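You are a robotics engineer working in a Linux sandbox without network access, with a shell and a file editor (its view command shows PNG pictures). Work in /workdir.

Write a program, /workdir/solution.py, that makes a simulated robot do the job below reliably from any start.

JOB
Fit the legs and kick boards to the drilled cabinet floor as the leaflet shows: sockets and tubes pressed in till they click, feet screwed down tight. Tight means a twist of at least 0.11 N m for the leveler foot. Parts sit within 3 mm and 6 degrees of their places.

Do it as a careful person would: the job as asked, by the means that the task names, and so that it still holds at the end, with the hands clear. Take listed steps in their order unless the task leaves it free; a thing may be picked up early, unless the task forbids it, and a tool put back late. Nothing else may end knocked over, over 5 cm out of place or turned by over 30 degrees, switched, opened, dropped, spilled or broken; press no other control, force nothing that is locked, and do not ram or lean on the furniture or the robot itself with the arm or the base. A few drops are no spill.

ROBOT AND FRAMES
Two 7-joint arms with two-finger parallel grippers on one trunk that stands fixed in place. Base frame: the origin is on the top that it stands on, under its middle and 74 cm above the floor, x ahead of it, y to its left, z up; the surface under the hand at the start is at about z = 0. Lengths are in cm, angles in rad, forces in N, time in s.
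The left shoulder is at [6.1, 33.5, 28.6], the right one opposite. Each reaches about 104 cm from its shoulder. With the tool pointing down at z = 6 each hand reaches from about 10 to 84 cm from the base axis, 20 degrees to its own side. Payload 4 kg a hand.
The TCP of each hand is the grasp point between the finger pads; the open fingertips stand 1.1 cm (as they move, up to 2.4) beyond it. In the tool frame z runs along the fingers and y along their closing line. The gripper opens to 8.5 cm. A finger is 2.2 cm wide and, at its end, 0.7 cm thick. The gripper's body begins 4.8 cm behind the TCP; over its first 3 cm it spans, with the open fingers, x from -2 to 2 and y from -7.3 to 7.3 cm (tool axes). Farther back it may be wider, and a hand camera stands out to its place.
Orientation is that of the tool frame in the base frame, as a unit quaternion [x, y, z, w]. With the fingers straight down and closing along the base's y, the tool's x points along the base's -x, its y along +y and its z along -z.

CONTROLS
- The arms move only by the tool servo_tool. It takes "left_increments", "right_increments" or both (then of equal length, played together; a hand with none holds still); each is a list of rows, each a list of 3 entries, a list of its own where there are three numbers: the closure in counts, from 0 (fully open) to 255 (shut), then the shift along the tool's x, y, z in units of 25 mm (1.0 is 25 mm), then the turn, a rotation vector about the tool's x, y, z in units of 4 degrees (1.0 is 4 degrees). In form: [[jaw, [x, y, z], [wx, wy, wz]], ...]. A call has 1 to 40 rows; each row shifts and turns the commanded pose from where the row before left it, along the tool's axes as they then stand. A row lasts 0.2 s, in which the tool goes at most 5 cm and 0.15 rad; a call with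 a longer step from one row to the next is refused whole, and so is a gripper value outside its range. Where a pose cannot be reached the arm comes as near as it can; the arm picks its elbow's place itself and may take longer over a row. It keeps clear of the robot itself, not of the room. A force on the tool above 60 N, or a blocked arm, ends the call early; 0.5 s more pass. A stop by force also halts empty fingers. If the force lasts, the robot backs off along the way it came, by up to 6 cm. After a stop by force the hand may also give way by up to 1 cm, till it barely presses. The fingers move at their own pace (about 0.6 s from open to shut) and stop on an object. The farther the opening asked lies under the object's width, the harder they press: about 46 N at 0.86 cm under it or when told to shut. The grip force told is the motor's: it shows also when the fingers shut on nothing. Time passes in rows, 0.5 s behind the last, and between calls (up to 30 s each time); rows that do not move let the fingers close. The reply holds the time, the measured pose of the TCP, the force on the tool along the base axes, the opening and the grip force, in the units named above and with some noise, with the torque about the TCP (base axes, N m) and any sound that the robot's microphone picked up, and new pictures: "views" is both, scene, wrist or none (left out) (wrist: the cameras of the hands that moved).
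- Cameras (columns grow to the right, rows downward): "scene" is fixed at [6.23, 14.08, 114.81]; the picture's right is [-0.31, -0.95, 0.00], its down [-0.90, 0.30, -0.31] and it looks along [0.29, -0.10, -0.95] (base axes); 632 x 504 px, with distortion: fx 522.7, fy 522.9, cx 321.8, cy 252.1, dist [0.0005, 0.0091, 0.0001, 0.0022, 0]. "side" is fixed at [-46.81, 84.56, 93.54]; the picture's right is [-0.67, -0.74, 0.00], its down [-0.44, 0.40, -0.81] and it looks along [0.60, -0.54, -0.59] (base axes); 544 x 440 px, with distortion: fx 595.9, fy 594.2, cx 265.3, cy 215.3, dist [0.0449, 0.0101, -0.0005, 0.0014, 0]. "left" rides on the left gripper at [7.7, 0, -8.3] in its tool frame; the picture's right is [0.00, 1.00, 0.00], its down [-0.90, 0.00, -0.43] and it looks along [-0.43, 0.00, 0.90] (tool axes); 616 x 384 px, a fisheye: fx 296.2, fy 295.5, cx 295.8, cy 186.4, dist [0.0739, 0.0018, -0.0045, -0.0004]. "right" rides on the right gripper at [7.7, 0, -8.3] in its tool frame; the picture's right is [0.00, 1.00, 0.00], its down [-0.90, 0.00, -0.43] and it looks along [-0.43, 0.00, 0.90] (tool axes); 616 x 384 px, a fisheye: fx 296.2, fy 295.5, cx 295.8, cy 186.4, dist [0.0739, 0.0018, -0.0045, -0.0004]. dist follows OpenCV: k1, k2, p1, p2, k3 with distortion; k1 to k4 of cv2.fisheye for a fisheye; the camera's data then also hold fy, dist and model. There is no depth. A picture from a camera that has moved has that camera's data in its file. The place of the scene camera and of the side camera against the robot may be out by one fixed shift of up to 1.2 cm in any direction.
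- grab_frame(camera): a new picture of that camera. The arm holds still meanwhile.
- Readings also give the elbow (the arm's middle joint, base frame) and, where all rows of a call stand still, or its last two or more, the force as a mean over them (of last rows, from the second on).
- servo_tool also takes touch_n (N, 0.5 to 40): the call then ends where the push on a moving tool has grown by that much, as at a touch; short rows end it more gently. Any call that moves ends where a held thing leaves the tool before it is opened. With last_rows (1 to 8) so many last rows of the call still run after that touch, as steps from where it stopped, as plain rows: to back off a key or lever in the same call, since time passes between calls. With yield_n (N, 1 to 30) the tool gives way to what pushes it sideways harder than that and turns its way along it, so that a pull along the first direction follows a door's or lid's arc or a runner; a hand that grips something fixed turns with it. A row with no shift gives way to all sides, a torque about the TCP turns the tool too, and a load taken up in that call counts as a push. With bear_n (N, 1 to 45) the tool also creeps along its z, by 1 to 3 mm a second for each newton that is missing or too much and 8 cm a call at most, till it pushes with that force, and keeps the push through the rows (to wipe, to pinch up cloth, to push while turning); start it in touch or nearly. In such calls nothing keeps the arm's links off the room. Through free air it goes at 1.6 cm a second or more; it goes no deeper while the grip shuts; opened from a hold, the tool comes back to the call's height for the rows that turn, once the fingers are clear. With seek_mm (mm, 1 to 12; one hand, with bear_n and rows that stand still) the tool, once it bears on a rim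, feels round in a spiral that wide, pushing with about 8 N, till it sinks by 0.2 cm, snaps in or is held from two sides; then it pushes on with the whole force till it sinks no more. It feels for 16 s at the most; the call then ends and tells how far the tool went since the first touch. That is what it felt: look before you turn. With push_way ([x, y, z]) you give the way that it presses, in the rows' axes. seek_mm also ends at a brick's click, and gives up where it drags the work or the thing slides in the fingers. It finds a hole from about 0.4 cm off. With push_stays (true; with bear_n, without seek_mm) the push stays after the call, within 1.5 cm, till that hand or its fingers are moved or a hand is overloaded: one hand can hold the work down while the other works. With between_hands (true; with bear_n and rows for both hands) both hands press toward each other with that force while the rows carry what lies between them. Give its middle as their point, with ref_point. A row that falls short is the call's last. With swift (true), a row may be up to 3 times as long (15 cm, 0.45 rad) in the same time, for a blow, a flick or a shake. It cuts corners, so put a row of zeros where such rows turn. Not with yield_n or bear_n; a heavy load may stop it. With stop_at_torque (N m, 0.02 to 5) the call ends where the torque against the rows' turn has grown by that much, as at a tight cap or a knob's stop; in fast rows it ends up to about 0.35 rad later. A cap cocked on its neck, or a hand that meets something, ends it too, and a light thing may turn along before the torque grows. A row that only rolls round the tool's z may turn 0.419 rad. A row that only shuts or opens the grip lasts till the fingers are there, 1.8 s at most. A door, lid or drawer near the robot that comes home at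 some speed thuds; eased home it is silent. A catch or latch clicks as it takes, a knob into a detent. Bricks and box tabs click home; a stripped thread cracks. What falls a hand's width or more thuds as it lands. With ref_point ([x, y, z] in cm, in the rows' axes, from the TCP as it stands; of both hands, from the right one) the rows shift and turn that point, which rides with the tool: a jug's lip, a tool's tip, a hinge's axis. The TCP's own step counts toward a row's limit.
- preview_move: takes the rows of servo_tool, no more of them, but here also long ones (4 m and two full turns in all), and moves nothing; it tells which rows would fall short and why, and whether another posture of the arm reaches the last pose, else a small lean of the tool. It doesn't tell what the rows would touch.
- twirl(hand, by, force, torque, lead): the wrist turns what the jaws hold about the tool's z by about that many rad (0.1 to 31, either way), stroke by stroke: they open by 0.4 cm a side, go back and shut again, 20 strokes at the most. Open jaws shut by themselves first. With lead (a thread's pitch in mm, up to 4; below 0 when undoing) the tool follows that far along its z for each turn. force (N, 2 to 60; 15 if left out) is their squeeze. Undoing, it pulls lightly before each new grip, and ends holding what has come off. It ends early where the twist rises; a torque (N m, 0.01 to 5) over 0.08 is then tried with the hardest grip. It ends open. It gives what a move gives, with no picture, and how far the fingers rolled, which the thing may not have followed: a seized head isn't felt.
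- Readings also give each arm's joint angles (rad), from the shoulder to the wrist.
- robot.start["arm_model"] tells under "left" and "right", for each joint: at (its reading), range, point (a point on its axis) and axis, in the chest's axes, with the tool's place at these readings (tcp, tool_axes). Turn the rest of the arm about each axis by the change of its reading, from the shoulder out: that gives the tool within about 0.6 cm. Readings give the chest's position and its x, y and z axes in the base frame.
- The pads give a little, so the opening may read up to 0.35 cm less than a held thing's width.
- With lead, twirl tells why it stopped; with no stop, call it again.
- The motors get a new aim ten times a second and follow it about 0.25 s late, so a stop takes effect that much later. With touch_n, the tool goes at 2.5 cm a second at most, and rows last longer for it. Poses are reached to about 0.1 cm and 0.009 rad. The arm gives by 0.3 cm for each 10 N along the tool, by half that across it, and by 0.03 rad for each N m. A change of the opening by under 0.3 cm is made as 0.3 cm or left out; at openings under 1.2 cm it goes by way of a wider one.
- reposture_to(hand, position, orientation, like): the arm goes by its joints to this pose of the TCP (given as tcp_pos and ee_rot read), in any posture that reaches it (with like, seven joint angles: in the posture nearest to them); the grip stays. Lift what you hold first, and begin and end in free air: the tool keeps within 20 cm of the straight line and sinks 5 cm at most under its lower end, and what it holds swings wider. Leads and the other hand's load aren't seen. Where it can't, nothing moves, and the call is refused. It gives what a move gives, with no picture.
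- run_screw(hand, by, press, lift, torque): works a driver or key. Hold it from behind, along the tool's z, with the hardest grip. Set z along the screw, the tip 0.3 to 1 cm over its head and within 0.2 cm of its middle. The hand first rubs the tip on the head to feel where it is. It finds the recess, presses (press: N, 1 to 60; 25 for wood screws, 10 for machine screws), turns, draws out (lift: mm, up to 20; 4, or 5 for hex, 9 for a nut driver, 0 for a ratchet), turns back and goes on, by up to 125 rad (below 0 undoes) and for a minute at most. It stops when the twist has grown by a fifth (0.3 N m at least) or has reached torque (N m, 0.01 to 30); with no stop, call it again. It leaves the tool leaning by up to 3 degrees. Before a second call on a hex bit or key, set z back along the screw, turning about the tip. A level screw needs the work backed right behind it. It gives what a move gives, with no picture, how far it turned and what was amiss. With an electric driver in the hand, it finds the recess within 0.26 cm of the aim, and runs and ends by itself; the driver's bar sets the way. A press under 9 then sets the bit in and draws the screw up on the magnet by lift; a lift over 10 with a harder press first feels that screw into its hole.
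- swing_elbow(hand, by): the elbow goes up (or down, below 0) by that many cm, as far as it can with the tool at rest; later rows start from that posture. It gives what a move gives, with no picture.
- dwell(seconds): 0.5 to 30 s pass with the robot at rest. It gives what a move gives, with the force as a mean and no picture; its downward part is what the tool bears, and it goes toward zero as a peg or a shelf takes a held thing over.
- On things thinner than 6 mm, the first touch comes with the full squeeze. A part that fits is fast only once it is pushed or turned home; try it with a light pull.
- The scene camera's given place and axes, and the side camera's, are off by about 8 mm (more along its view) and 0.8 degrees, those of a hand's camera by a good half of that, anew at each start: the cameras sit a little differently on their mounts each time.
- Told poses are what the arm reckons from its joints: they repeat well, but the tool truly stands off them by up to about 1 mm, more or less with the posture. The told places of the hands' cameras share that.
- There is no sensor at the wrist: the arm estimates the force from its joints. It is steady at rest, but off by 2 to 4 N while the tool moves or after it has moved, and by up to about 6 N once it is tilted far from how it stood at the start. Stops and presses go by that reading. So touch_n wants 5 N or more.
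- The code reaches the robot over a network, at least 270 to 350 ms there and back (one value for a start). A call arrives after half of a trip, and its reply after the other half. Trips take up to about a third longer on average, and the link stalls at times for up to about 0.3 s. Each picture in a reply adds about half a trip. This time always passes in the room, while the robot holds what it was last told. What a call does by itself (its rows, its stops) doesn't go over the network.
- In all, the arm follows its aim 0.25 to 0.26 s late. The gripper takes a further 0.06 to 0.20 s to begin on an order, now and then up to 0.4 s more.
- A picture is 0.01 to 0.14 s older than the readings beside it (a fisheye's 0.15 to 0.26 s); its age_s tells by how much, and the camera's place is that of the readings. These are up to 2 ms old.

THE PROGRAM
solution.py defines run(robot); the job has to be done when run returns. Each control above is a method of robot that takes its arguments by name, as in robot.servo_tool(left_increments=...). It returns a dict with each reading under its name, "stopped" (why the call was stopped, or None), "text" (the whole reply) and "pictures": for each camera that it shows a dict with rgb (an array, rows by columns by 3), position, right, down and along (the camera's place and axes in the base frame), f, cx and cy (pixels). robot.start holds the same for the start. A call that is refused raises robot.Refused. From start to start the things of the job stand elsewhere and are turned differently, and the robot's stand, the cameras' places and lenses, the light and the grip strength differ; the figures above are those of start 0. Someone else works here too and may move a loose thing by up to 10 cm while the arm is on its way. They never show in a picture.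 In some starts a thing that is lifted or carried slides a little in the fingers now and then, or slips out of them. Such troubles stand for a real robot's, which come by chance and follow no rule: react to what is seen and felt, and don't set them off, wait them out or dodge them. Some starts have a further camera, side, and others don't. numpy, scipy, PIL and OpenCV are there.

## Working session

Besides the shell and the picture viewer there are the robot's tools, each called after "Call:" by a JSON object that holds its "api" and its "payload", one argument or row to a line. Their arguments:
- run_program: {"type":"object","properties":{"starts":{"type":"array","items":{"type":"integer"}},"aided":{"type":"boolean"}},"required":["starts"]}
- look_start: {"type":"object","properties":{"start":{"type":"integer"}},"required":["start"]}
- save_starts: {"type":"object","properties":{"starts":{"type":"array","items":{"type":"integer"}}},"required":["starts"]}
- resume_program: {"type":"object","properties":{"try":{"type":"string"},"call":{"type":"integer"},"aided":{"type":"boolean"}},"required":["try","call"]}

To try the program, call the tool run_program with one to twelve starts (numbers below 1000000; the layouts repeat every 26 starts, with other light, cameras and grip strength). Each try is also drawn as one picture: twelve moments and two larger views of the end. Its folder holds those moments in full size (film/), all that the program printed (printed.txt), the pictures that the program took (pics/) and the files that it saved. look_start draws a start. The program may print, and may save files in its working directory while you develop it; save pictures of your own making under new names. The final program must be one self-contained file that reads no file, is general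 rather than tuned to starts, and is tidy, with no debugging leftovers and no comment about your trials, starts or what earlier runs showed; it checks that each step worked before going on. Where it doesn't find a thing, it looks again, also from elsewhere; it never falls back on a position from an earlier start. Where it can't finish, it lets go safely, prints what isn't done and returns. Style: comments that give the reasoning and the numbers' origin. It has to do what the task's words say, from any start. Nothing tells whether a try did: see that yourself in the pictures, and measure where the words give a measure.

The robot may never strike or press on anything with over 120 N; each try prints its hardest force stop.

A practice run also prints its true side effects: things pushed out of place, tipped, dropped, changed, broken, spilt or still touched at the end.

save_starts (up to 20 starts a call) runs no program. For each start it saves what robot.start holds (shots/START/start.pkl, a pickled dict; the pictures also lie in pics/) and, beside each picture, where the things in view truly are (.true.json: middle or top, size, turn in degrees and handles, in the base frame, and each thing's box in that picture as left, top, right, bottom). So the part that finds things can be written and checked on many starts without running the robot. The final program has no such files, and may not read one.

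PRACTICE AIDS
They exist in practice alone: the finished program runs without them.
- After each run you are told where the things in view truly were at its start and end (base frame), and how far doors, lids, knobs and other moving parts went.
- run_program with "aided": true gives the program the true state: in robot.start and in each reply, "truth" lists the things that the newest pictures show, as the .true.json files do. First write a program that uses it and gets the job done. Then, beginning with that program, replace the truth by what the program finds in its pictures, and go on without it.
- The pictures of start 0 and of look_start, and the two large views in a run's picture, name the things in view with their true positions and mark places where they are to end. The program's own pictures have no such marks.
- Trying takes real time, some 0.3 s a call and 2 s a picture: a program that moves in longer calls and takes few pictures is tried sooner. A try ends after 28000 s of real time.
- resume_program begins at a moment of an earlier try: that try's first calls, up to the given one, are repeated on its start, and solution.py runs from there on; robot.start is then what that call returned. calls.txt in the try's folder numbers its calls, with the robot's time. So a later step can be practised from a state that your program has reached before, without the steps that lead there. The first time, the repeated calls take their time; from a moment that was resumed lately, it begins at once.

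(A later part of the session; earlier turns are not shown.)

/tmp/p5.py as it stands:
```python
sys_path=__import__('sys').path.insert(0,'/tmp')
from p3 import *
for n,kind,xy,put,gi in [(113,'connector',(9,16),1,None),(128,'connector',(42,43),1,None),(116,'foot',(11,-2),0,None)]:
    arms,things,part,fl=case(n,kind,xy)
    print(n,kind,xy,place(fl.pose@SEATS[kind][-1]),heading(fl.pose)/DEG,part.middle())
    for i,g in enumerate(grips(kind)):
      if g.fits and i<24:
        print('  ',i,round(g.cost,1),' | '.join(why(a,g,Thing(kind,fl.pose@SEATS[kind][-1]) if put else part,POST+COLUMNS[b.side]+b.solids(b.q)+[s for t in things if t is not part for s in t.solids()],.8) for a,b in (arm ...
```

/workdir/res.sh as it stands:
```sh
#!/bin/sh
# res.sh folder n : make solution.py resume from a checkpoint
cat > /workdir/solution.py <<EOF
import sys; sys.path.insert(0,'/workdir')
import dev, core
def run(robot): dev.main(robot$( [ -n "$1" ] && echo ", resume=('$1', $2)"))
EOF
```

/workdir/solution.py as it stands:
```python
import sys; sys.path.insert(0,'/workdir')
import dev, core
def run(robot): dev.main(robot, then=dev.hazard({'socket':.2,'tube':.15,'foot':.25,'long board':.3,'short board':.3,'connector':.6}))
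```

```bash
cd /workdir && head -c 29500 src/p3_vision.py
```

```text
# ======================================================================== pictures

# Ranges of warmth, greenness and lightness against the table's, as measured on the things: all that is
# grey, black or white lies 0.5 below the table in warmth, the blue label 1.1.
GREY = ((-0.75, -0.27), (-1, 0.03))
TINTS = {"socket": (*GREY, (-9, 0.0)), "foot": (*GREY, (-1.3, 0.15)), "tube": (*GREY, (-0.65, 0.8)),
         "connector": (*GREY, (-0.1, 9)), "floor": ((-9, -0.27), (-1, 0.03), (0.1, 9)),
         "label": ((-9, -0.75), (-1, 1), (-0.8, 9)), "leaflet": ((-9, -0.22), (-1, 1), (-0.5, 9)),
         "racks": ((-0.25, 9), (0.025, 1), (0.05, 9)), "table": ((-0.2, 9), (-1, 1), (-9, 9)),
         "clip": (*GREY, (-9, 0.2)), "grey": (*GREY, (-9, 9)),
         **{board: ((-9, -0.25), (0.05, 1), (-9, 9)) for board in BOARDS}}

CELL = 0.5
CELLS = np.stack(np.meshgrid(np.arange(-30, 90, CELL), np.arange(-90, 90, CELL), indexing="ij"), -1)


class View:
    """A hand camera's picture, with the robot as it stood then."""

    def __init__(self, picture, arm, arms):
        self.arm, self.rgb = arm, picture["rgb"].astype(np.float32)
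        self.told = shift(picture["position"])
        self.told[:3, :3] = Rotation.from_matrix(
            np.transpose([picture["right"], picture["down"], picture["along"]])).as_matrix()
        self.focal = np.array([picture["f"], picture["fy"]])
        self.centre, self.bend = np.array([picture["cx"], picture["cy"]]), np.array(picture["dist"])
        # How far off the robot is in each pixel; the own finger pads are drawn exactly.
        self.depth = np.full(self.rgb.shape[:2], 999, np.float32)
        self.depth[-28:] = 0                     # the palm
        y, tip = arm.width / 2, tip_reach(arm.width)
        self.pads = [box(-1.2, 1.2, s * (y - 0.08), s * (y + 0.85), tip - 4.2, tip + 0.1).moved(arm.tool)
                     for s in (-1, 1)]
        for other in arms:
            middles, radii = other.balls()
            for middle, radius in zip(middles, radii):
                if other is not arm or radius > 0.5:
                    self.paint_ball(middle, radius + (0.15 if radius < 3 else 0.5))
        for solid in POST + COLUMNS["left"] + COLUMNS["right"]:
            for piece in solid.pieces():
                self.paint(self.depth, piece.grown(0.3))
        # Colours are logarithms of ratios, which shadows hardly change, and are taken against the
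        # table's: that is the commonest warm colour in the middle of the bench.
        red, green, blue = np.moveaxis(np.log(cv2.GaussianBlur(self.rgb, (0, 0), 0.8) + 8), 2, 0)
        colours = np.dstack([red - blue, green - (red + blue) / 2, (red + green + blue) / 3])
        pixels = self.pixels(np.dstack([CELLS, 0 * CELLS[..., 0]])[length(CELLS - [30, 0]) < 45])[None, ::3]
        bench = self.sample(colours, pixels)[0][self.sample(self.depth, pixels)[0] == 999]
        bench = bench[bench[:, 0] > 0.2]
        colours -= np.median(bench, 0) if len(bench) > 20 else (0.5, 0, 4.5)
        self.warm, self.green, light = np.moveaxis(colours, 2, 0)
        bare = (self.warm > -0.15).astype(np.float32)
        self.light = light - cv2.blur(light * bare, (91, 91)) / (cv2.blur(bare, (91, 91)) + 0.1)
        self.tints = {}

    @property
    def pose(self):
        return self.told @ self.arm.mount

    def pixels(self, points):
        """Where points show, by OpenCV's fisheye model."""
        local = (points - place(self.pose)) @ self.pose[:3, :3]
        out = np.maximum(np.hypot(local[..., 0], local[..., 1]), 1e-9)
        angle = np.minimum(np.arctan2(out, local[..., 2]), 1.5)
        bent = angle * np.polyval([*self.bend[::-1], 1], angle ** 2)
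        return local[..., :2] * (bent / out)[..., None] * self.focal + self.centre

    def sample(self, image, pixels, outside=0.0):
        """The image's values at pixels (n x m x 2)."""
        return cv2.remap(image, pixels.astype(np.float32), None, cv2.INTER_LINEAR,
                         borderValue=(outside,) * 4)

    def tint(self, kind):
        """How well each pixel has the kind's colour, from 0 to 1."""
        if kind not in self.tints:
            ranges = zip((self.warm, self.green, self.light), TINTS[kind], (0.15, 0.04, 0.3))
            self.tints[kind] = np.prod([np.clip(0.5 + np.minimum(image - low, high - image) / soft, 0, 1)
                                        for image, (low, high), soft in ranges], 0)
        return self.tints[kind]

    def covered(self, solids):
        """A mask of the pixels that the solids would fill."""
        depth = np.full_like(self.depth, 999)
        for solid in solids:
            for piece in solid.grown(0.15).pieces():
                self.paint(depth, piece)
        return depth < 999

    def plain(self, known):
        """A mask of the pixels that have only the table, the racks or the cabinet floor to show.

        Elsewhere the robot, other things and the room have all colours and edges.
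        """
        plain = (self.depth == 999) & ~self.covered(self.pads + solids_of(
            thing for thing in known if thing.kind not in ("floor", "racks")))
        for racks in [thing for thing in known if thing.kind == "racks"]:
            rim = np.linspace(TABLE, np.roll(TABLE, -1, 0), 20, axis=1).reshape(-1, 2)
            rim = self.pixels(carry(racks.pose, np.c_[rim - 4 * Y[:2] * (rim[:, 1:] < -29), 0 * rim[:, 0]]))
            plain &= cv2.fillPoly(np.zeros(plain.shape, np.uint8), [np.round(rim).astype(np.int32)], 1) > 0
        return plain

    def paint_outline(self, depth, points, distance):
        pixels = self.pixels(points)
        if ((points - place(self.pose)) @ self.pose[:3, 2]).min() > 0:
            layer = np.full_like(depth, 999)
            cv2.fillConvexPoly(layer, cv2.convexHull(np.round(pixels).astype(np.int32)), float(distance))
            np.minimum(depth, layer, out=depth)

    def paint(self, depth, solid):
        """Enter a solid in a map of depths, at the distance of its middle."""
        self.paint_outline(depth, solid.corners(), length(place(solid.pose) - place(self.pose)))

    def paint_ball(self, middle, radius):
        ray = middle - place(self.pose)
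        distance = length(ray)
        if distance > 1.1 * radius:
            across = unit(np.cross(ray, self.pose[:3, 0] + 0.01))
            rim = ring(12)[:, :2] @ [across, np.cross(unit(ray), across)]
            self.paint_outline(self.depth, middle + rim * radius / math.sqrt(1 - (radius / distance) ** 2),
                               distance - radius)

    def shows(self, points, solids):
        """Which points are in the picture and hidden neither by the robot nor by the solids."""
        eye, pixels = place(self.pose), self.pixels(points)
        seen = self.sample(self.depth, np.round(pixels)[None])[0] > length(points - eye)
        seen &= (pixels > 2).all(1) & (pixels < np.array(self.depth.shape[::-1]) - 3).all(1)
        middle = points.mean(0)
        spread, ray = length(points - middle).max(), middle - eye
        for solid in solids + self.pads:
            offset = place(solid.pose) - eye
            aside = offset - np.clip(offset @ ray / (ray @ ray), 0, 1) * ray
            if seen.any() and length(aside) < spread + length(solid.half):
                seen &= ~solid.hides(eye, points)
        return seen


# ---------------------------------------------------------------- coarse search by colour

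def chart(view, plain, z):
    """The pixels of the table's cells at a height, and their weights: near views count more."""
    points = np.dstack([CELLS, np.full(CELLS.shape[:2], z)])
    pixels = view.pixels(points).astype(np.float32)
    return pixels, view.sample(plain.astype(np.float32), pixels) * (45 / length(points - place(view.pose))) ** 3


def evidence(kind, views, known, heights):
    """For each height a map over the table: the share of the views that show the kind's colour there."""
    total, weight = np.zeros((2, len(heights), *CELLS.shape[:2]), np.float32)
    for view in views:
        plain, tint = view.plain(known), view.tint(kind)
        # The cabinet floor is as colourless as the parts. All are darker than it but the connector.
        floor = plain & view.covered(solids_of(thing for thing in known if thing.kind == "floor"))
        if kind == "connector":
            plain &= ~floor
        elif floor.any():
            tint = tint * (~floor | (view.light < np.median(view.light[floor]) - 0.2))
        for i, z in enumerate(heights):
            pixels, sharp = chart(view, plain, z)
            total[i] += sharp * view.sample(tint, pixels)
            weight[i] += sharp
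    return total / (weight + 0.3)


def peaks(scores, poses, least, count, spacing):
    """The best places in maps over the table, one map for each of the poses; gives those poses shifted there."""
    best, which, found = scores.max(0), scores.argmax(0), []
    while len(found) < count and best.max() > least:
        cell = np.unravel_index(best.argmax(), best.shape)
        found.append(shift([*CELLS[cell], 0]) @ poses[which[cell]])
        best[length(CELLS - CELLS[cell]) < spacing] = least
    return found


def guesses(kind, rest, yaws, views, known, count, where=True):
    """The likeliest poses of a kind in one way of resting: its colour inside, none just around it."""
    thing = Thing(kind, rest)
    solids, top = thing.solids(), thing.body().corners()[:, 2].max()
    reach = int((max(length(solid.corners()[:, :2]).max() for solid in solids) + 2) / CELL)
    if kind == "leaflet":            # by its stand
        heights = [0.1]
    elif top < 5:
        heights = [max(top - 1, top / 2)]
    else:                            # the connector's sides mirror the table
        heights = [top - 0.3] if kind == "connector" else [0.3 * top, 0.8 * top]
    maps = evidence(kind, views, known, heights)
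    steps = np.arange(-reach, reach + 1) * CELL
    scores = np.zeros((len(yaws), *CELLS.shape[:2]), np.float32)
    for (score, yaw), (z, shares) in itertools.product(zip(scores, yaws), zip(heights, maps)):
        points = carry(turn(Z, -yaw), np.stack(np.meshgrid(steps, steps, z, indexing="ij"), -1).reshape(-1, 3))
        distance = np.min([solid.distance(points) for solid in solids], 0).reshape(len(steps), -1)
        inside, around = distance < 0, (distance > 0.8) & (distance < 2)
        score += where * cv2.filter2D(shares, -1, inside / inside.sum() - 0.6 * around / around.sum())
    return peaks(scores, turn(Z, yaws) @ rest, 0.2 * len(heights), count, max(3, 0.4 * reach * CELL))


def shapes(rest, views, known, count, where):
    """The likeliest poses of the connector in one way of resting, by the four edges of its upper face alone."""
    corners = np.vstack([solid.corners() for solid in Thing("connector", rest).solids()])
    low, high = corners.min(0), corners.max(0)
    total, weight = np.zeros((*CELLS.shape[:2], 2), np.float32), 0.3
    for view in views:               # edges as vectors of twice their angle, in pictures four times finer than the cells
        pixels, sharp = chart(view, view.plain(known), high[2])
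        image = view.sample(np.log(view.rgb.mean(2) + 25), cv2.resize(pixels, None, fx=4, fy=4))
        slope = np.dot(np.dstack(np.gradient(cv2.GaussianBlur(image, (0, 0), 1))), [1, 1j])
        edge = slope ** 2 / (np.abs(slope) ** 2 + 0.015 ** 2)
        total += sharp[..., None] * cv2.resize(np.dstack([edge.real, edge.imag]), None, fx=0.25, fy=0.25,
                                               interpolation=cv2.INTER_AREA)
        weight = weight + sharp[..., None]
    steps = np.arange(-12, 13) * CELL
    yaws, scores, half = np.arange(0, 180, 7.5) * DEG, [], (high - low)[:2] / 2 - 0.1
    for yaw in yaws:
        local = np.stack(np.meshgrid(steps, steps, indexing="ij"), -1) @ turn(Z, yaw)[:2, :2]
        aligned, sides = (total / weight) @ [math.cos(2 * yaw), math.sin(2 * yaw)], []
        for axis, sign in itertools.product((0, 1), (-1, 1)):
            side = np.exp(-((local[..., axis] - sign * half[axis]) / 0.35) ** 2) * (np.abs(local[..., 1 - axis]) < half[1 - axis])
            sides.append(cv2.filter2D(aligned, -1, (1 - 2 * axis) * side / side.sum()).clip(0))
        scores.append(where * np.prod(sides, 0) ** 0.25)
    return peaks(np.array(scores), turn(Z, yaws) @ shift(-(low + high) / 2 * [1, 1, 0]) @ rest, 0.1, count, 3)


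# ---------------------------------------------------------------- exact poses from edges

# Circles that show as edges besides those of the solids.
MARKS = {"floor": [cylinder(0.72, FLOOR_TOP, FLOOR_TOP, x, y) for x, y in HOLES],
         "socket": [cylinder(1.5, 4.2, 4.2)],
         **{kind: [cylinder(1.5, top, top, x, CLIP_OUT) for x in along] for kind, (along, _, top) in CLIPS.items()}}


@functools.cache
def creases(kind):
    """Points on a kind's fixed edges, and the edges' directions."""
    points, ways = [], []
    for solid in SHAPES[kind] + MARKS.get(kind, []):
        if solid.round:
            for z in {-solid.half[2], solid.half[2]}:
                points.append(carry(solid.pose, ring(24) * solid.half[0] + z * Z))
                ways.append(np.cross(Z, ring(24)) @ solid.pose[:3, :3].T)
            continue
        for axis, a, b in itertools.product(range(3), (-1, 1), (-1, 1)):
            # The connector's long sides mirror the table and are faint; its ends tell more.
            count = min(round(4 * math.sqrt(solid.half[axis])), 3 if kind == "connector" else 99)
            along = (np.arange(count) + 0.5) / count * 2 - 1
            local = np.roll(np.c_[along, a + 0 * along, b + 0 * along], axis, 1)
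            points.append(carry(solid.pose, local * solid.half))
            ways.append(np.tile(solid.pose[:3, axis], (count, 1)))
    points, ways = np.vstack(points), np.vstack(ways)
    if kind == "connector":         # where two of its solids join flush there is no edge
        first = np.roll(ways, 1, 1)
        filled = sum(np.min([solid.distance(points + 0.03 * (a * first + b * np.cross(ways, first)))
                             for solid in SHAPES[kind]], 0) < 0 for a in (-1, 1) for b in (-1, 1))
        return points[filled % 2 == 1], ways[filled % 2 == 1]
    there = (points[:, 1] < CLIP_OUT + 0.9) | (kind not in BOARDS)      # the clips are open behind
    return points[there], ways[there]


def outline(thing, eye):
    """The creases of a thing, and the lines where its cylinders turn away from the eye."""
    points, ways = creases(thing.kind)
    points, ways = [carry(thing.pose, points)], [ways @ thing.pose[:3, :3].T]
    for solid in thing.solids():
        x, y, _ = carry(inv(solid.pose), [eye])[0]
        radius, count = solid.half[0], int(solid.half[2] * 3)
        if solid.round and count and math.hypot(x, y) > radius:
            for sign in (-1, 1):
                angle = math.atan2(y, x) + sign * math.acos(radius / math.hypot(x, y))
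                along = ((np.arange(count) + 0.5) / count * 2 - 1) * solid.half[2]
                points.append(carry(solid.pose, along[:, None] * Z + radius * turn(Z, angle)[:3, 0]))
                ways.append(np.tile(solid.pose[:3, 2], (count, 1)))
    return np.vstack(points), np.vstack(ways)


Edges = collections.namedtuple("Edges", "points pull miss strength")


def edges(thing, view, solids, reach):
    """Look for the thing's edges up to `reach` pixels from where they should show.

    Gives the points, the pixels that each moves across its edge per cm of shift (pull), the pixels
    by which the edge was found off (miss), and how clear it is, from 0 to 1.
    """
    points, ways = outline(thing, place(view.pose))
    seen = view.shows(points, solids + [solid.grown(-0.04) for solid in thing.solids()])
    points, ways = points[seen], ways[seen]
    if not len(points):
        return Edges(points, points, np.zeros(0), np.zeros(0))
    pixels = view.pixels(points)
    slope = (view.pixels(points[:, None] + 0.01 * np.eye(3)) - pixels[:, None]) / 0.01
    along = unit(np.einsum("ni,nij->nj", ways, slope))
    across = along[:, ::-1] * [-1, 1]
    steps = np.arange(-2 * reach - 4, 2 * reach + 5) / 2
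    line = pixels[:, None] + steps[:, None] * across[:, None]
    colours = np.mean([view.sample(view.rgb, line + k * along[:, None]) for k in (-1, 0, 1)], 0)
    step = length(colours[:, 3:] - colours[:, :-3])
    contrast = step / ((colours[:, 3:] + colours[:, :-3]).mean(2) / 2 + 25)
    steps = (steps[3:] + steps[:-3])[1:-1] / 2
    before, here, after = step[:, :-2], step[:, 1:-1], step[:, 2:]
    clear = np.clip(contrast[:, 1:-1] / 0.2 - 0.25, 0, 1) * ((here >= before) & (here > after))
    rows = np.arange(len(points))
    best = ((clear + 0.5 * contrast[:, 1:-1] * (clear > 0)) * np.exp(-(steps / reach) ** 2)).argmax(1)
    before, here, after = before[rows, best], here[rows, best], after[rows, best]
    miss = steps[best] + np.clip(0.25 * (after - before) / np.maximum(2 * here - before - after, 1e-6), -0.5, 0.5)
    return Edges(points, np.einsum("nij,nj->ni", slope, across), miss, clear[rows, best])


def levers(found, frame):
    """Pixels of miss per unit of shift and of turn along the axes of a frame."""
    return np.c_[found.pull @ frame[:3, :3], np.cross(found.points - place(frame), found.pull) @ frame[:3, :3]]


def fit(thing, views, solids, spread, frame=None, reach=6, mounts=(), riders=()):
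    """Move a thing onto its edges in the views; its riders go along, and their edges count too.

    `spread` is how far it may be off in shift and turn along the frame's axes (the base's, about its
    middle, if none is given). The camera mounts of the arms given are fitted with it. Gives the share
    of its edges that then show where they should.
    """
    frame = shift(thing.middle()) if frame is None else frame
    group = {member: member.pose for member in (thing, *riders)}
    starts = [arm.mount for arm in mounts]
    spread = np.concatenate([spread] + [[0.6] * 3 + [0.012] * 3] * len(mounts)) + 1e-6
    change = np.zeros(len(spread))

    def cover(member):
        return solids + [solid for other in group if other is not member for solid in other.solids()]

    for reach in [max(2, round(reach * share)) for share in (1, 1, 0.7, 0.5, 0.35, 0.2, 0.2)]:
        rows, misses, weights = [], [], []
        for view, member in itertools.product(views, group):
            found = edges(member, view, cover(member), reach)
            rows.append(np.hstack([levers(found, frame)]
                                  + [-levers(found, view.pose) * (arm is view.arm) for arm in mounts]))
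            misses.append(found.miss)
            weights.append(found.strength)
        rows, misses, weights = np.vstack(rows), np.concatenate(misses), np.concatenate(weights)
        step = np.zeros(len(spread))
        for _ in range(4):          # least squares in which far edges lose their say
            weighed = rows.T * weights / (1 + ((misses - rows @ step) / (0.3 * reach)) ** 2) ** 2
            step = np.linalg.solve(weighed @ rows + np.diag(spread ** -2.0), weighed @ misses - change / spread ** 2)
        change += step
        for member, start in group.items():
            member.pose = frame @ twist(change[:6]) @ inv(frame) @ start
        for i, arm in enumerate(mounts):
            arm.mount = starts[i] @ twist(change[6 * i + 6:6 * i + 12])
    found = [edges(member, view, cover(member), 3) for view, member in itertools.product(views, group)]
    thing.seen = sum(np.minimum(length(f.pull) / 10, 1).sum() for f in found)      # far edges tell less
    return support(found)


def support(found):
    """The share of edges that show within about a pixel and 0.05 cm of their places."""
    return (sum((f.strength * np.exp(-(f.miss / (0.9 + 0.05 * length(f.pull))) ** 2)).sum() for f in found)
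            / (sum(len(f.miss) for f in found) + 5))


# ---------------------------------------------------------------- finding things

# Scores: a part in its true pose gets 0.4 to 0.85 (the shiny connector from 0.3), one in a wrong pose
# up to 0.5, and a stain, hole or shadow mostly under 0.25.
LIKELY, SURE = 0.25, 0.55


def best_views(thing, views, solids, count=6):
    """The views that show most of a thing from nearest by."""
    points = thing.points()
    worth = [view.shows(points, solids).mean() / length(thing.middle() - place(view.pose)) ** 2 for view in views]
    return [views[i] for i in np.argsort(worth)[::-1][:count] if worth[i] > 0]


def shade(points, views, solids, image, unseen=0.0):
    """The mean of image(view) at the points, in all views that show them."""
    values = np.concatenate([view.sample(image(view), view.pixels(points)[None])[0][view.shows(points, solids)]
                             for view in views])
    return values.mean() if len(values) else unseen


def colouring(thing, views, solids):
    """How well the thing has its kind's colour, from 0 to 1."""
    body = thing.body()
    points = carry(body.pose, list(itertools.product((-0.55, 0, 0.55), repeat=3)) * body.half)
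    if thing.kind == "connector" and abs(thing.tilt() % 90 - 45) > 30:      # its sides mirror the table
        points[:, 2] = body.corners()[:, 2].max()

    def tint(view):                  # from close by edges tell enough, and the hand's shadow upsets the colours
        near = length(place(view.pose) - thing.middle()) < 25 and thing.kind not in BOARDS
        return 0.5 + 0.5 * view.tint("grey") if near else view.tint(thing.kind)

    match = shade(points, views, solids, tint)
    if thing.kind in BOARDS:         # the grey stems of its clips tell which way it faces
        stems = np.array([place(stem.pose @ shift([x, y, stem.half[2]]))
                          for stem in thing.solids()[1:3] for x in (-0.3, 0.3) for y in (0, 0.5)])
        match *= 0.5 + 0.5 * shade(stems, views, solids + [body], lambda view: view.tint("clip"), 0.7)
    return match


def footing(thing, known):
    """How well a thing rests on the table and on others, neither sunk into them nor afloat, from 0 to 1."""
    points, gap = thing.points(), thing.lowest()
    for other in known:
        local = carry(inv(other.pose), points)
        for x, y, radius in BORES.get(other.kind, ()):
            local = local[np.hypot(local[:, 0] - x, local[:, 1] - y) > radius + 0.5]
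        for solid in SHAPES[other.kind][:1 if other.kind in BOARDS else None]:       # clips are open rings
            gap = solid.distance(local).min(initial=gap)
    if thing.kind in BOARDS:
        gap = min(thing.lowest(), 0)
    return math.exp(-(max(-gap - 0.35, gap - 0.6, 0) / 0.5) ** 2)


def landed(thing, known):
    """The thing as it would stand after a straight fall."""
    falls = np.linspace(0, max(thing.lowest(), 0), 60)
    stopped = gaps(thing.points() - falls[:, None, None] * Z, 0, solids_of(known)) < 0
    return Thing(thing.kind, shift(-falls[stopped].min(initial=falls[-1]) * Z) @ thing.pose)


def settle(kind, poses, views, known, reach=6, lean=None):
    """The best fit of a kind from several first poses at about one place, as a thing with a score."""
    things, solids = [Thing(kind, pose) for pose in poses], hiding(known)
    views = best_views(things[0], views, solids)
    # Sockets and feet wobble on their narrow ends by up to 6 degrees.
    lean = lean or {"socket": 0.06, "foot": 0.06, "tube": 0.015}.get(kind, 0)
    for thing in things if views else ():
        match = fit(thing, views, solids, [1, 1, 0.05 + lean * (1 + 8 * lean), lean, lean, 0.3], reach=reach)
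        thing.score = match * colouring(thing, views, solids) * footing(thing, known)
    return max(things, key=Thing.merit)


def variants(thing):
    """Poses at a thing's place, and on the same ground, that look much alike in a coarse search."""
    kind = thing.kind
    if kind in ("socket", "foot"):
        ground = shift([*thing.middle()[:2], thing.lowest() * (thing.lowest() > 0.6)])
        return [pose for tilt in RESTS[kind] for pose in spun(ground @ resting(kind, tilt), kind, 6 if tilt % 180 else 1)]
    if kind == "connector":          # turned about the middle of its outline, or about its core
        angles = np.arange(0, 360, 30 if thing.tilt() < 20 else 45) * DEG
        return [*(thing.pose @ shift([0.4, 0.4, 0]) @ turn(Z, angles) @ shift([-0.4, -0.4, 0])),
                *(thing.pose @ turn(Z, np.arange(1, 4) * math.pi / 2))]
    return spun(thing.pose, kind, 2 if kind in BOARDS else 1)


def tumbles(thing):
    """Poses in which a fallen thing may lean on something: any for the stubby ones, else those near its own."""
    if thing.kind in ("socket", "foot"):         # about the middle of the collar or the pad
        bulk = shift(2.45 * Z)
        return [shift(place(thing.pose @ bulk)) @ turn(Z, spin) @ turn(Y, tilt * DEG) @ inv(bulk)
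                for tilt, count in ((0, 1), (30, 6), (55, 8), (85, 8), (115, 8), (150, 6), (180, 1))
                for spin in np.arange(count) * 2 * math.pi / count]
    if thing.kind == "connector" and thing.tilt() < 20 and thing.score < SURE:   # only its bright top was found
        top, steps = shift([0.4, 0.4, 9]), np.arange(8) * math.pi / 4
        return [shift(place(thing.pose @ top) - 0.9 * Z) @ turn(Z, spin) @ turn(Y, 35 * DEG) @ turn(Z, roll) @ inv(top)
                for spin in steps for roll in steps]
    middle = shift(height(thing.kind) / 2 * Z)
    return [thing.pose] + [thing.pose @ middle @ turn(axis, sign * 18 * DEG) @ inv(middle)
                           for axis in (X, Y) for sign in (-1, 1)]


def resolve(thing, views, known, fallen, reach=6):
    """The best of a first fit and its variants; it takes two views to tell how one that has fallen leans."""
    def better(poses, margin, reach, lean=None):
        return max(thing, settle(thing.kind, poses, views, known, reach, lean),
                   key=lambda find: find.merit() * (margin if find is thing else 1))

    # The connector is nearly square, and its best variant may itself be only a step toward the right one.
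    for _ in range(2 if thing.kind == "connector" else 1 if fallen or thing.score < SURE else 0):
        thing = better(variants(thing), 1.05, reach)
    for _ in range(2 if fallen and len(views) > 1 else 0):
        before, thing = thing, better(tumbles(thing), 1.15, 10, 0.25)
        if thing is before:
            break
    return thing


def overlap(a, b):
    """Whether a find stands in another thing; a board is not mistaken for a small part, but may lean on one."""
    points = a.points() + 0.35 * (a.middle() - a.points())
    return (min(solid.distance(points).min() for solid in b.solids()) < -0.1
            and (a.kind not in BOARDS or b.kind in BOARDS))


def hiding(things):
    """Solids that hide what lies behind the things, but not the edges of what touches them."""
    return [solid.grown(-min(0.1, solid.half.min() / 2)) for solid in solids_of(things)]


def candidates(kind, views, known, where, count, fallen):
    """First fits of a kind wherever it seems to show: on the table, or on the racks or the cabinet floor."""
    supports = solids_of(thing for thing in known if thing.kind in ("floor", "racks"))
    # Sockets and feet look much the same in all their rests. Only tubes lie on their sides unless they fell.
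    for tilt in RESTS[kind][:None if kind == "tube" or fallen and kind not in ROUND else 1]:
        rest = resting(kind, tilt)
        yaws = np.arange(0, 180 if kind not in BOARDS or tilt >= 0 else 360, 5 if kind in BOARDS else 10 if tilt else 180)
        for pose in guesses(kind, rest, yaws * DEG, views, known, count, where):
            poses, under = [pose], Thing(kind, pose).points() * [1, 1, 0] + Z
            if fallen:
                poses += [shift(top * Z) @ pose for top in {2 * solid.half[2] for solid in supports
                                                            if solid.distance(under).min() < -0.3}]
            if fallen and kind == "foot":        # most often it comes to lie on its sole
                poses += [pose @ shift(height(kind) * Z) @ turn(Y, math.pi) for pose in poses]
            yield settle(kind, poses, views, known, 6 if kind in ROUND else 10)
        for ground in (0, FLOOR_TOP) if fallen and kind == "connector" else ():
            for pose in shapes(shift(ground * Z) @ rest, views, known, count // 2, where):
                yield settle(kind, variants(Thing(kind, pose)), views, known)


def search(kinds, views, known, where, fallen, hints=(), odds=lambda thing: 1):
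    """The best new things for a list of kinds (one each), of which none stands in another.

    Hints are things that may be there; odds(thing) weighs a find's merit by what else is known.
    """
    def ranked(things):
        return sorted(things, key=lambda thing: -thing.merit() * odds(thing))

    found = []
    for kind in sorted(set(kinds)):
        firsts = [settle(kind, [hint.pose], views, known) for hint in hints if hint.kind == kind]
        firsts += candidates(kind, views, known, where, 2 * kinds.count(kind) + 6, fallen)
        best = ranked(firsts)[:kinds.count(kind) + (8 if fallen else 4)]
        found += [resolve(thing, views, known, fallen) for thing in best if thing.score > 0.05]
    chosen, wanted = [], list(kinds)
    for thing in ranked(found):
        others = chosen + [other for other in known if other.kind in SEATS and other.seat is None]
        if thing.kind in wanted and thing.score > LIKELY and not any(overlap(thing, other) for other in others):
            chosen.append(thing)
            wanted.remove(th
```

```bash
cd /workdir && tail -c +29501 src/p3_vision.py; cat dev.py | head -150; cat sm.sh
```

```text
ing.kind)
    if chosen and wanted:            # what stands close beside a find shows better once that is known
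        chosen += search(wanted, views, known + chosen, where, fallen, hints, odds)
    return chosen
# development harness: logs every call, keeps checkpoints and picture states
import sys; sys.path.insert(0,'/workdir')
import core, pickle, traceback, re, time
from core import *
np.set_printoptions(precision=2,suppress=True,linewidth=200)
KIND={'drilled cabinet floor':'floor','long kick board':'long board','short kick board':'short board','corner connector':'connector','leveler socket':'socket','leveler tube':'tube','leveler foot':'foot'}
LOG=open('log.txt','w'); S=dict(n=0,t=0,truth=[],job=None,looks=[],depth=0)
def log(*a): print('  '*S['depth']+' '.join(str(x) for x in a),file=LOG,flush=True)
def rv(p): return Rotation.from_matrix(p[:3,:3]).as_rotvec()/DEG
class Proxy:
    def __init__(s,r): s.r=r; s.start=r.start; s.Refused=r.Refused
    def __getattr__(s,name):
        def f(**k):
            try: r=getattr(s.r,name)(**k)
            except s.Refused as e: log('REFUSED',name,e); raise
            S['n']+=1; S['t']=r.get('t',S['t']); S['last']=(name,k,r)
            if re.search('slip|slid|left the|drop|thud',r.get('text','')): log('TEXT',name,[l[:200] for l in r['text'].split('\n') if re.search('slip|slid|left the|drop|thud',l)])
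            if name=='twirl': log('TWIRL',r.get('fingers rolled'),k['torque'],[l for l in r['text'].split('\n') if re.match('fingers|strokes|stopped|heard',l)],[(t['centre'],t['yaw'],t['tilt']) for t in r.get('truth',[]) if t['name']=='leveler foot' and t['centre'][2]>9])
            if 'truth' in r and r['truth']: S['truth']=r['truth']
            return r
        return f
def vs(t):
    c=t.middle()
    if t.kind in BOARDS: c=place(t.pose@shift([0,2.35,4.5]))
    if t.kind=='connector': c=place(t.pose@shift([.4,.4,4.5]))
    T=[u for u in S['truth'] if KIND.get(u['name'])==t.kind]
    s='%s %s tilt %.1f sc %.2f'%(t.kind,c,math.acos(np.clip(t.pose[2,2],-1,1))/DEG,t.score)
    if T:
        u=min(T,key=lambda u:length(c-u['centre'])); s+=' ERR %s ttilt %s'%(c-u['centre'],u.get('tilt'))
        if t.kind not in ROUND: s+=' dyaw %.1f'%((heading(t.pose)/DEG-u['yaw']+180)%360-180)
    return s
def wrap(cls,name,before=None,after=None,quiet=False):
    if not hasattr(cls,name): return
    f=getattr(cls,name)
    def g(self,*a,**k):
        x=before(self,*a,**k) if before else None
        if not quiet: log('>',name,*[getattr(v,'side',getattr(v,'kind',v if isinstance(v,(str,int,float)) else '')) for v in a]); S['depth']+=1
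        try:
            r=f(self,*a,**k)
            if after: after(self,r,x,*a,**k)
            return r
        except Setback as e:
            if not getattr(e,'seen',0): log('!! SETBACK',e); e.seen=1
            raise
        finally:
            if not quiet: S['depth']-=1
    setattr(cls,name,g)
def called(arm,r,x,control,aim,**k):
    rows=k.get(arm.side+'_increments',[]); d=inv(arm.tool)@aim
    o={a:b for a,b in k.items() if a not in(arm.side+'_increments','hand','position','orientation','like','push_way')}
    extra=[l for l in S['last'][2]['text'].split('\n') if re.search('heard|slip|reach|felt|went|sank|stopp|twist|left the',l) and 'increments' not in l]
    log('#%d %.0fs %s %s%s %s'%(S['n'],S['t'],arm.side[0].upper(),control[:5],len(rows) or '',o or ''),'at',place(arm.tool),'off',place(aim)-place(arm.tool),'F',np.array(S['last'][2][arm.side+'_contact_force']).round(1),'w',arm.width,'q',arm.q.round(1) if control[0]=='r' or control=='twirl' else '',(arm.stopped or '').replace('the force on the tool changed by as much as was asked','TOUCH')[:90],' | '.join(extra)[:300])
wrap(Arm,'call',after=called,quiet=True)
def looked(job,v,x,arm):
    log('#%d look %d'%(S['n'],len(S['looks'])),arm.side)
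    cv2.imwrite('look%03d.png'%len(S['looks']),v.rgb[...,::-1].astype(np.uint8))
    S['looks'].append(dict(n=S['n'],side=arm.side,picture={k:w for k,w in S['last'][2]['pictures'][arm.side].items() if k!='rgb'},truth=S['truth'],state=state(job)))
    pickle.dump(S['looks'][-1],open('look%03d.pkl'%(len(S['looks'])-1),'wb'))
def state(job):
    r=job.robot; job.robot=None
    for a in job.arms: a.robot=None
    b=pickle.dumps(job); job.robot=r
    for a in job.arms: a.robot=r
    return b
def restore(b,robot=None):
    job=pickle.loads(b); job.robot=robot
    for a in job.arms: a.robot=robot
    import devlib; return devlib.patch(job)
wrap(Job,'look',after=looked,quiet=True)
def checkpoint(job,*a):
    open('state%04d.pkl'%S['n'],'wb').write(state(job)); log('== checkpoint',S['n'],*a,'t',S['t'],'cpu %.0f'%time.process_time())
wrap(Job,'step',before=checkpoint)
wrap(Job,'survey',after=lambda j,r,x:[log(vs(t)) for t in j.things()])
wrap(Job,'choose',after=lambda j,p,x,*a:log('plan',p.arm.side,'cost %.1f grip %.1f'%(p.cost,p.grip.cost),p.part.middle(),'->',p.goal.middle(),'seat' if p.goal.seat is not None else 'STAGE' if p.put else 'SHOVE','tilt %.0f'%p.goal.tilt(),'z',p.pick.tool[:3,2],(p.put or p.pick).tool[:3,2],'open',p.pick.opening,(p.put or p.pick).opening))
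wrap(Job,'make_way',after=lambda j,p,x,*a:log('way',p and (p.arm.side,p.part.kind,p.part.middle(),p.goal.middle())))
wrap(Job,'refit_part',after=lambda j,r,x,p,*a:log('part',vs(p),'moved',p.middle()-x),before=lambda j,p,*a:p.middle(),quiet=True)
wrap(Job,'refit_load',after=lambda j,r,x,a,*b:log('load',vs(a.load),'change',place(a.hold@inv(x)),rv(a.hold@inv(x)).round(1)),before=lambda j,a,*b:a.hold,quiet=True)
wrap(Job,'follow_floor',after=lambda j,r,x,*b:log('floor',r,vs(j.floor),'change',place(j.floor.pose)-place(x),rv(j.floor.pose@inv(x))),before=lambda j,*b:j.floor.pose,quiet=True)
wrap(Job,'read_ends',after=lambda j,r,x,t,v:abs(t.bore-x)>1e-6 and log('ends %.2f -> %.2f'%(x,t.bore),t.middle(),t.pose[:3,2]),before=lambda j,t,v:t.bore,quiet=True)
wrap(Job,'review',after=lambda j,r,x,*a:[log(vs(t)) for t in j.things() if t.seat is None and t.kind in SEATS])
wrap(Job,'target',after=lambda j,r,x,k,seat,v:log('target',place(inv(j.floor.pose)@r),*[vs(b) for b in j.fitted() if b.kind in BOARDS]) if k=='connector' else 0,quiet=True)
wrap(Job,'over_seat',after=lambda j,r,x,p,*a:log('over',r if r is None else '%.2f'%r,'askew %.1f'%(j.askew(p)/DEG),vs(p)),quiet=True)
for n in ('put_away','press','inspect','carry_on','come_for','pick_up','shove','close_up','check_ends','insert','set_down','screw','recover','finish'): wrap(Job,n)
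wrap(Job,'study',after=lambda j,r,x,p:log('studied',len(r),'kept' if p in j.parts else 'REJECTED',vs(p),'first: '+x),before=lambda j,p:vs(p))
def let_fall(job,arm):
    log('DROP',arm.load.kind,'from',arm.load.middle())
    arm.opening=min(arm.width+2.5,8.5); load,arm.load=arm.load,None
    arm.rows([np.eye(4)]*3); arm.load=load; arm.fingers(0)
def drops(kinds,then=True):
    def go(job):
        job.survey(); dice=np.random.default_rng(int(abs(job.arms[0].robot.start['left_tcp_pos'][0])*100))
        for kind in kinds:
            checkpoint(job,'drop',kind)
            try:
                P=job.planner(); parts=job.loose(kind); plans=[p for p in (P.best(u,u,[u],False) for u in parts) if p]
                if not plans: log('NO PICK',kind); continue
                plan=plans[dice.integers(len(plans))]; tool=job.come_for(plan)
                if tool is None: continue
                job.pick_up(plan,tool); arm=plan.arm
                if dice.random()<.6:
                    way=(place(job.floor.pose)+dice.uniform(-15,15,3)-place(arm.tool))*[1,1,0]*dice.uniform(.3,1)
                    q=arm.postures(np.array([shift(way+2*Z)@arm.tool]),job.obstacles(arm))
                    if np.isfinite(q[1][0]) and arm.hand_gaps(np.array([shift(way+2*Z)@arm.tool]),arm.hand_balls(),job.obstacles(arm))[0]>2 and gaps((arm.load.points()+way+2*Z)[None],0,job.obstacles(arm))[0]>2: job.go(arm,q[0][0])
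                let_fall(job,arm)
            except Setback as e:
                try: job.recover()
                except Setback as e: pass
        if then: 
            try: job.assemble()
            except Setback as e: print('gave up',e)
        job.finish()
    return go
def hazard(chance,then=Job.run):
    """whole job with deliberate drops: in the lift, or on the way"""
    def go(job):
        dice=np.random.default_rng(int(abs(job.arms[0].robot.start['left_tcp_pos'][0])*100)); H=dict(mode=None,done=set())
        pick,rise,repose=Job.pick_up,Arm.rise,Arm.repose
        def pick_up(self,plan,tool):
            key=plan.part.kind,self.missing(plan.part.kind); c=chance.get(plan.part.kind,0) if isinstance(chance,dict) else chance
            H['mode']=None if key in H['done'] or dice.random()>c else 'lift' if dice.random()<.55 else 'way'
            H['done'].add(key); return pick(self,plan,tool)
        def rise_(self,by,*a,**k):
            if H['mode']=='lift' and self.load: H['mode']=None; rise(self,4.5); let_fall(job,self)
            return rise(self,by,*a,**k)
        def repose_(self,q):
            if H['mode']=='way' and self.load and dice.random()<.7:
                H['mode']=None; repose(self,self.q+(q-self.q)*dice.uniform(.2,1)); let_fall(job,self)
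            return repose(self,q)
        Job.pick_up,Arm.rise,Arm.repose=pick_up,rise_,repose_
        then(job)
    return go
def main(robot,resume=None,then=None):
    p=Proxy(robot)
    try:
        if resume:
            folder,n=resume; S['n']=n
            job=restore(open('/workdir/runs/%s/state%04d.pkl'%(folder,n),'rb').read(),p)
            (then or Job.assemble)(job)
        else:
            job=Job(p); (then or Job.run)(job)
    except Exception:
        log(traceback.format_exc()); print(traceback.format_exc()[-600:])
    print('t',S['t'],'calls',S['n'],'cpu %.0f'%time.process_time())
#!/bin/sh
# sm.sh RUNPREFIX : setbacks and special plans of each start
for d in runs/$1*; do echo "-- $d: $(tail -2 $d/printed.txt | tr '\n' ' ' | cut -c1-150)"; grep -n "SETBACK\|STAGE\|SHOVE\|way (\|Traceback\|> press\|REFUSED" $d/log.txt | sed -e 's/  */ /g' -e 's/\[ /[/g' -e 's/ \]/]/g' -e 's/ z \[.*//' | cut -c1-${2:-130} | head -${3:-14}; done
```

```bash
cd /workdir && ./res.sh && cat solution.py && cat dev/p5.py | head -50 && (timeout 560 python3 dev/p5.py > /tmp/p5.log 2>&1; tail -30 /tmp/p5.log | cut -c1-200)
```

```text
import sys; sys.path.insert(0,'/workdir')
import dev, core
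def run(robot): dev.main(robot)
# planner on all saved worlds
import sys; sys.path.insert(0,'/workdir')
from devlib import *
import time, multiprocessing as mp, os
cv2.setNumThreads(1)
def world(n):
    job=patch(pickle.load(open(f'/workdir/v/job{n}.pkl','rb')))
    f=[f for f in surveys() if int(f.split('start')[1].split('/')[0])%26==n][-1]
    D=pickle.load(open(f,'rb'))
    for t in D['truth']:
        if t['name']=='corner connector': job.loose('connector')[0].pose=true_thing(t).pose
    return job
def can(job,part,ways,plays):
    return any(stand(a,w,part,job.obstacles(a,part,parked=True),plays) for w in ways for a in job.arms)
def play(job,flip=False,routes=True):
    out=''; worst=0
    for t in job.loose('tube'):
        if flip and t.tilt()>45: t.pose=t.pose@END_OVER['tube']
    for kind in ORDER:
        n=0
        while job.missing(kind):
            n+=1
            if n>12: return out+' LOOP '+kind
            t=time.process_time()
            try: plan=kind=='long board' and job.make_way() or job.choose(kind)
            except Setback as e: return out+' FAIL %s %s'%(e,[(p.middle().round(1),round(p.tilt())) for p in job.loose(kind)])
            worst=max(worst,time.process_time()-t)
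            p=plan.part; a=plan.arm
            if routes:
                job.other(a).q=job.other(a).parked.copy()
                def up(st,by):
                    q=st.q
                    for s in (.25,.5,.75,1): q=a.chain.follow(q,shift(s*by*away(st.tool))@st.tool,4)
                    return q
                a.width=plan.pick.opening or 4.2; q=up(plan.pick,LIFT)
                w=a.route(q,job.obstacles(a))
                if w is None: out+=' NOROUTE-pick '+kind
                else: a.trail=[*a.trail[-4:],a.q,*w]
                a.q=q
                if plan.put:
                    a.width=plan.grip.width; a.load=p; a.hold=inv(plan.pick.tool)@p.pose
                    q=up(plan.put,4 if plan.goal.seat is None else ENTRY[p.kind]-PROUD.get(p.kind,0)+2)
                    if a.route(q,job.obstacles(a)) is None: out+=' NOROUTE-put '+kind
                    a.load=None; a.q=up(plan.put,LIFT)
            if plan.goal.seat is None:
                out+=' %s:%s%s->%s/%d'%('STAGE' if plan.put else 'SHOVE',p.kind,p.middle()[:2].round(),plan.goal.middle()[:2].round(),round(plan.goal.tilt())); p.pose=plan.goal.pose
            else:
                if plan.cost>9: out+=' dear %s %.0f'%(kind,plan.cost)
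                p.seat=plan.goal.seat; p.pose=job.floor.pose@p.seat; p.home=True
                if kind=='connector':
10  worst 1s
10f STAGE:tube[ 56. -28.]->[38.  5.]/0 STAGE:tube[  4. -17.]->[38.  5.]/90 worst 2s
11  STAGE:tube[ 46. -38.]->[ 54. -39.]/0 NOROUTE-put tube STAGE:tube[  2. -17.]->[ 54. -39.]/0 STAGE:tube[ 16. -59.]->[29. -9.]/90 STAGE:tube[  3. -44.]->[29. -9.]/90 worst 2s
11f STAGE:tube[ 46. -38.]->[ 54. -39.]/0 STAGE:tube[  2. -17.]->[51. 24.]/0 worst 2s
12  STAGE:foot[11. -1.]->[32.  6.]/0 worst 1s
12f STAGE:foot[11. -1.]->[32.  6.]/0 worst 1s
13  STAGE:tube[ 18. -38.]->[38. -8.]/0 worst 2s
13f STAGE:tube[ 11. -20.]->[38. -8.]/90 STAGE:tube[ 19. -23.]->[38. -8.]/90 worst 3s
14  STAGE:tube[ 51. -26.]->[12. -9.]/0 worst 1s
14f STAGE:tube[ 51. -26.]->[36. 12.]/0 STAGE:tube[  9. -45.]->[ 35. -17.]/0 worst 2s
15  STAGE:tube[ 10. -49.]->[35. -3.]/90 STAGE:tube[ 25. -56.]->[35. -3.]/90 worst 2s
15f worst 1s
16  STAGE:tube[16. 18.]->[12. 18.]/0 STAGE:tube[11.  3.]->[38. 13.]/90 worst 3s
16f STAGE:tube[ 54. -29.]->[ 66. -24.]/0 worst 2s
17  STAGE:tube[ 47. -29.]->[38. 12.]/90 STAGE:tube[13. 12.]->[12. -9.]/0 worst 3s
17f STAGE:tube[ 47. -29.]->[38. 12.]/90 worst 1s
18  STAGE:tube[ 47. -25.]->[54. 51.]/0 STAGE:foot[ 11. -15.]->[54. 51.]/0 SHOVE:tube[ 29. -16.]->[ 14. -17.]/89 STAGE:tube[ 14. -17.]->[ 48. -33.]/0 worst 40s
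18f STAGE:tube[ 26. -28.]->[ 9. -6.]/0 SHOVE:tube[ 29. -16.]->[ 18. -16.]/91 STAGE:tube[ 18. -16.]->[31. 14.]/90 worst 11s
19  STAGE:tube[ 4. -8.]->[33.  9.]/0 STAGE:tube[ 34. -45.]->[12. -9.]/0 worst 2s
19f STAGE:tube[11.  3.]->[33.  9.]/90 STAGE:tube[ 4. -8.]->[ 36. -12.]/0 worst 3s
20  STAGE:tube[ 19. -43.]->[35. -5.]/0 worst 1s
20f STAGE:tube[ 40. -51.]->[ 66. -42.]/0 worst 1s
21  STAGE:tube[ 11. -51.]->[37. -3.]/0 SHOVE:tube[ 42. -33.]->[ 54. -33.]/89 STAGE:tube[ 54. -33.]->[ 66. -39.]/0 worst 24s
21f STAGE:tube[ 32. -24.]->[37. -3.]/0 SHOVE:tube[ 42. -33.]->[ 57. -33.]/91 worst 25s
22  STAGE:tube[ 9. 14.]->[37. 17.]/90 worst 3s
22f worst 1s
23  SHOVE:tube[ 39. -13.]->[ 57. -13.]/90 worst 11s
23f STAGE:tube[13.  6.]->[35. 19.]/90 STAGE:tube[ 49. -38.]->[ 66. -24.]/0 STAGE:tube[ 34. -36.]->[35. 19.]/90 SHOVE:tube[ 39. -13.]->[ 57. -13.]/90 worst 11s
24  STAGE:tube[ 29. -36.]->[42. -6.]/0 STAGE:tube[ 17. -40.]->[42. 15.]/0 worst 2s
24f worst 2s
```

```bash
cd /workdir && head -22 /tmp/p5.log | cut -c1-200; grep -c FAIL /tmp/p5.log; timeout 500 python3 dev/p6.py connector 12 2>&1 | tail -14 | cut -c1-200
```

```text
0  STAGE:tube[  5. -21.]->[48. -9.]/0 worst 2s
0f STAGE:tube[  5. -21.]->[26.  2.]/90 worst 2s
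1  STAGE:tube[  2. -12.]->[ 9. 15.]/0 worst 3s
1f STAGE:tube[12.  4.]->[36.  7.]/90 STAGE:tube[ 30. -45.]->[36.  7.]/90 STAGE:tube[ 17. -40.]->[36.  7.]/90 worst 3s
2  worst 2s
2f STAGE:tube[ 27. -14.]->[12.  9.]/0 STAGE:tube[ 22. -41.]->[37.  8.]/0 worst 3s
3  STAGE:tube[ 23. -46.]->[37. -1.]/90 STAGE:tube[ 17. -33.]->[37. -1.]/90 SHOVE:tube[ 43. -39.]->[ 56. -39.]/90 worst 19s
3f SHOVE:tube[ 43. -39.]->[ 56. -39.]/90 STAGE:tube[ 56. -39.]->[ 51. -48.]/0 worst 18s
4  STAGE:tube[ 10. -12.]->[36. 20.]/90 SHOVE:tube[ 30. -14.]->[ 18. -14.]/90 worst 30s
4f STAGE:tube[ 10. -12.]->[  9. -12.]/0 STAGE:tube[ 37. -34.]->[15.  0.]/0 SHOVE:tube[ 30. -14.]->[ 21. -14.]/90 worst 28s
5  STAGE:tube[18. 22.]->[12. -9.]/0 STAGE:tube[ 28. -32.]->[ 63. -15.]/0 worst 3s
5f worst 1s
6  STAGE:tube[15.  9.]->[38. 17.]/0 STAGE:tube[  5. -23.]->[38. 17.]/90 worst 3s
6f worst 1s
7  STAGE:tube[ 19. -36.]->[29. -7.]/0 worst 1s
7f STAGE:tube[ 19. -36.]->[ 66. -39.]/0 worst 2s
8  STAGE:tube[ 26. -31.]->[ 60. -51.]/0 worst 2s
8f STAGE:tube[ 26. -31.]->[29. -4.]/90 STAGE:tube[ 42. -20.]->[  9. -18.]/0 worst 4s
9  worst 1s
9f worst 1s
10  worst 1s
10f STAGE:tube[ 56. -28.]->[38.  5.]/0 STAGE:tube[  4. -17.]->[38.  5.]/90 worst 2s
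0
ok  9 022_start210 [43. -0.  4.] t90 ONFLOOR: drag(conn 90) stage(conn 90) stage(conn 0) 30s
connector 12 of 12 steps [ 0 10  1  1] cpu mean 8 max 33
```

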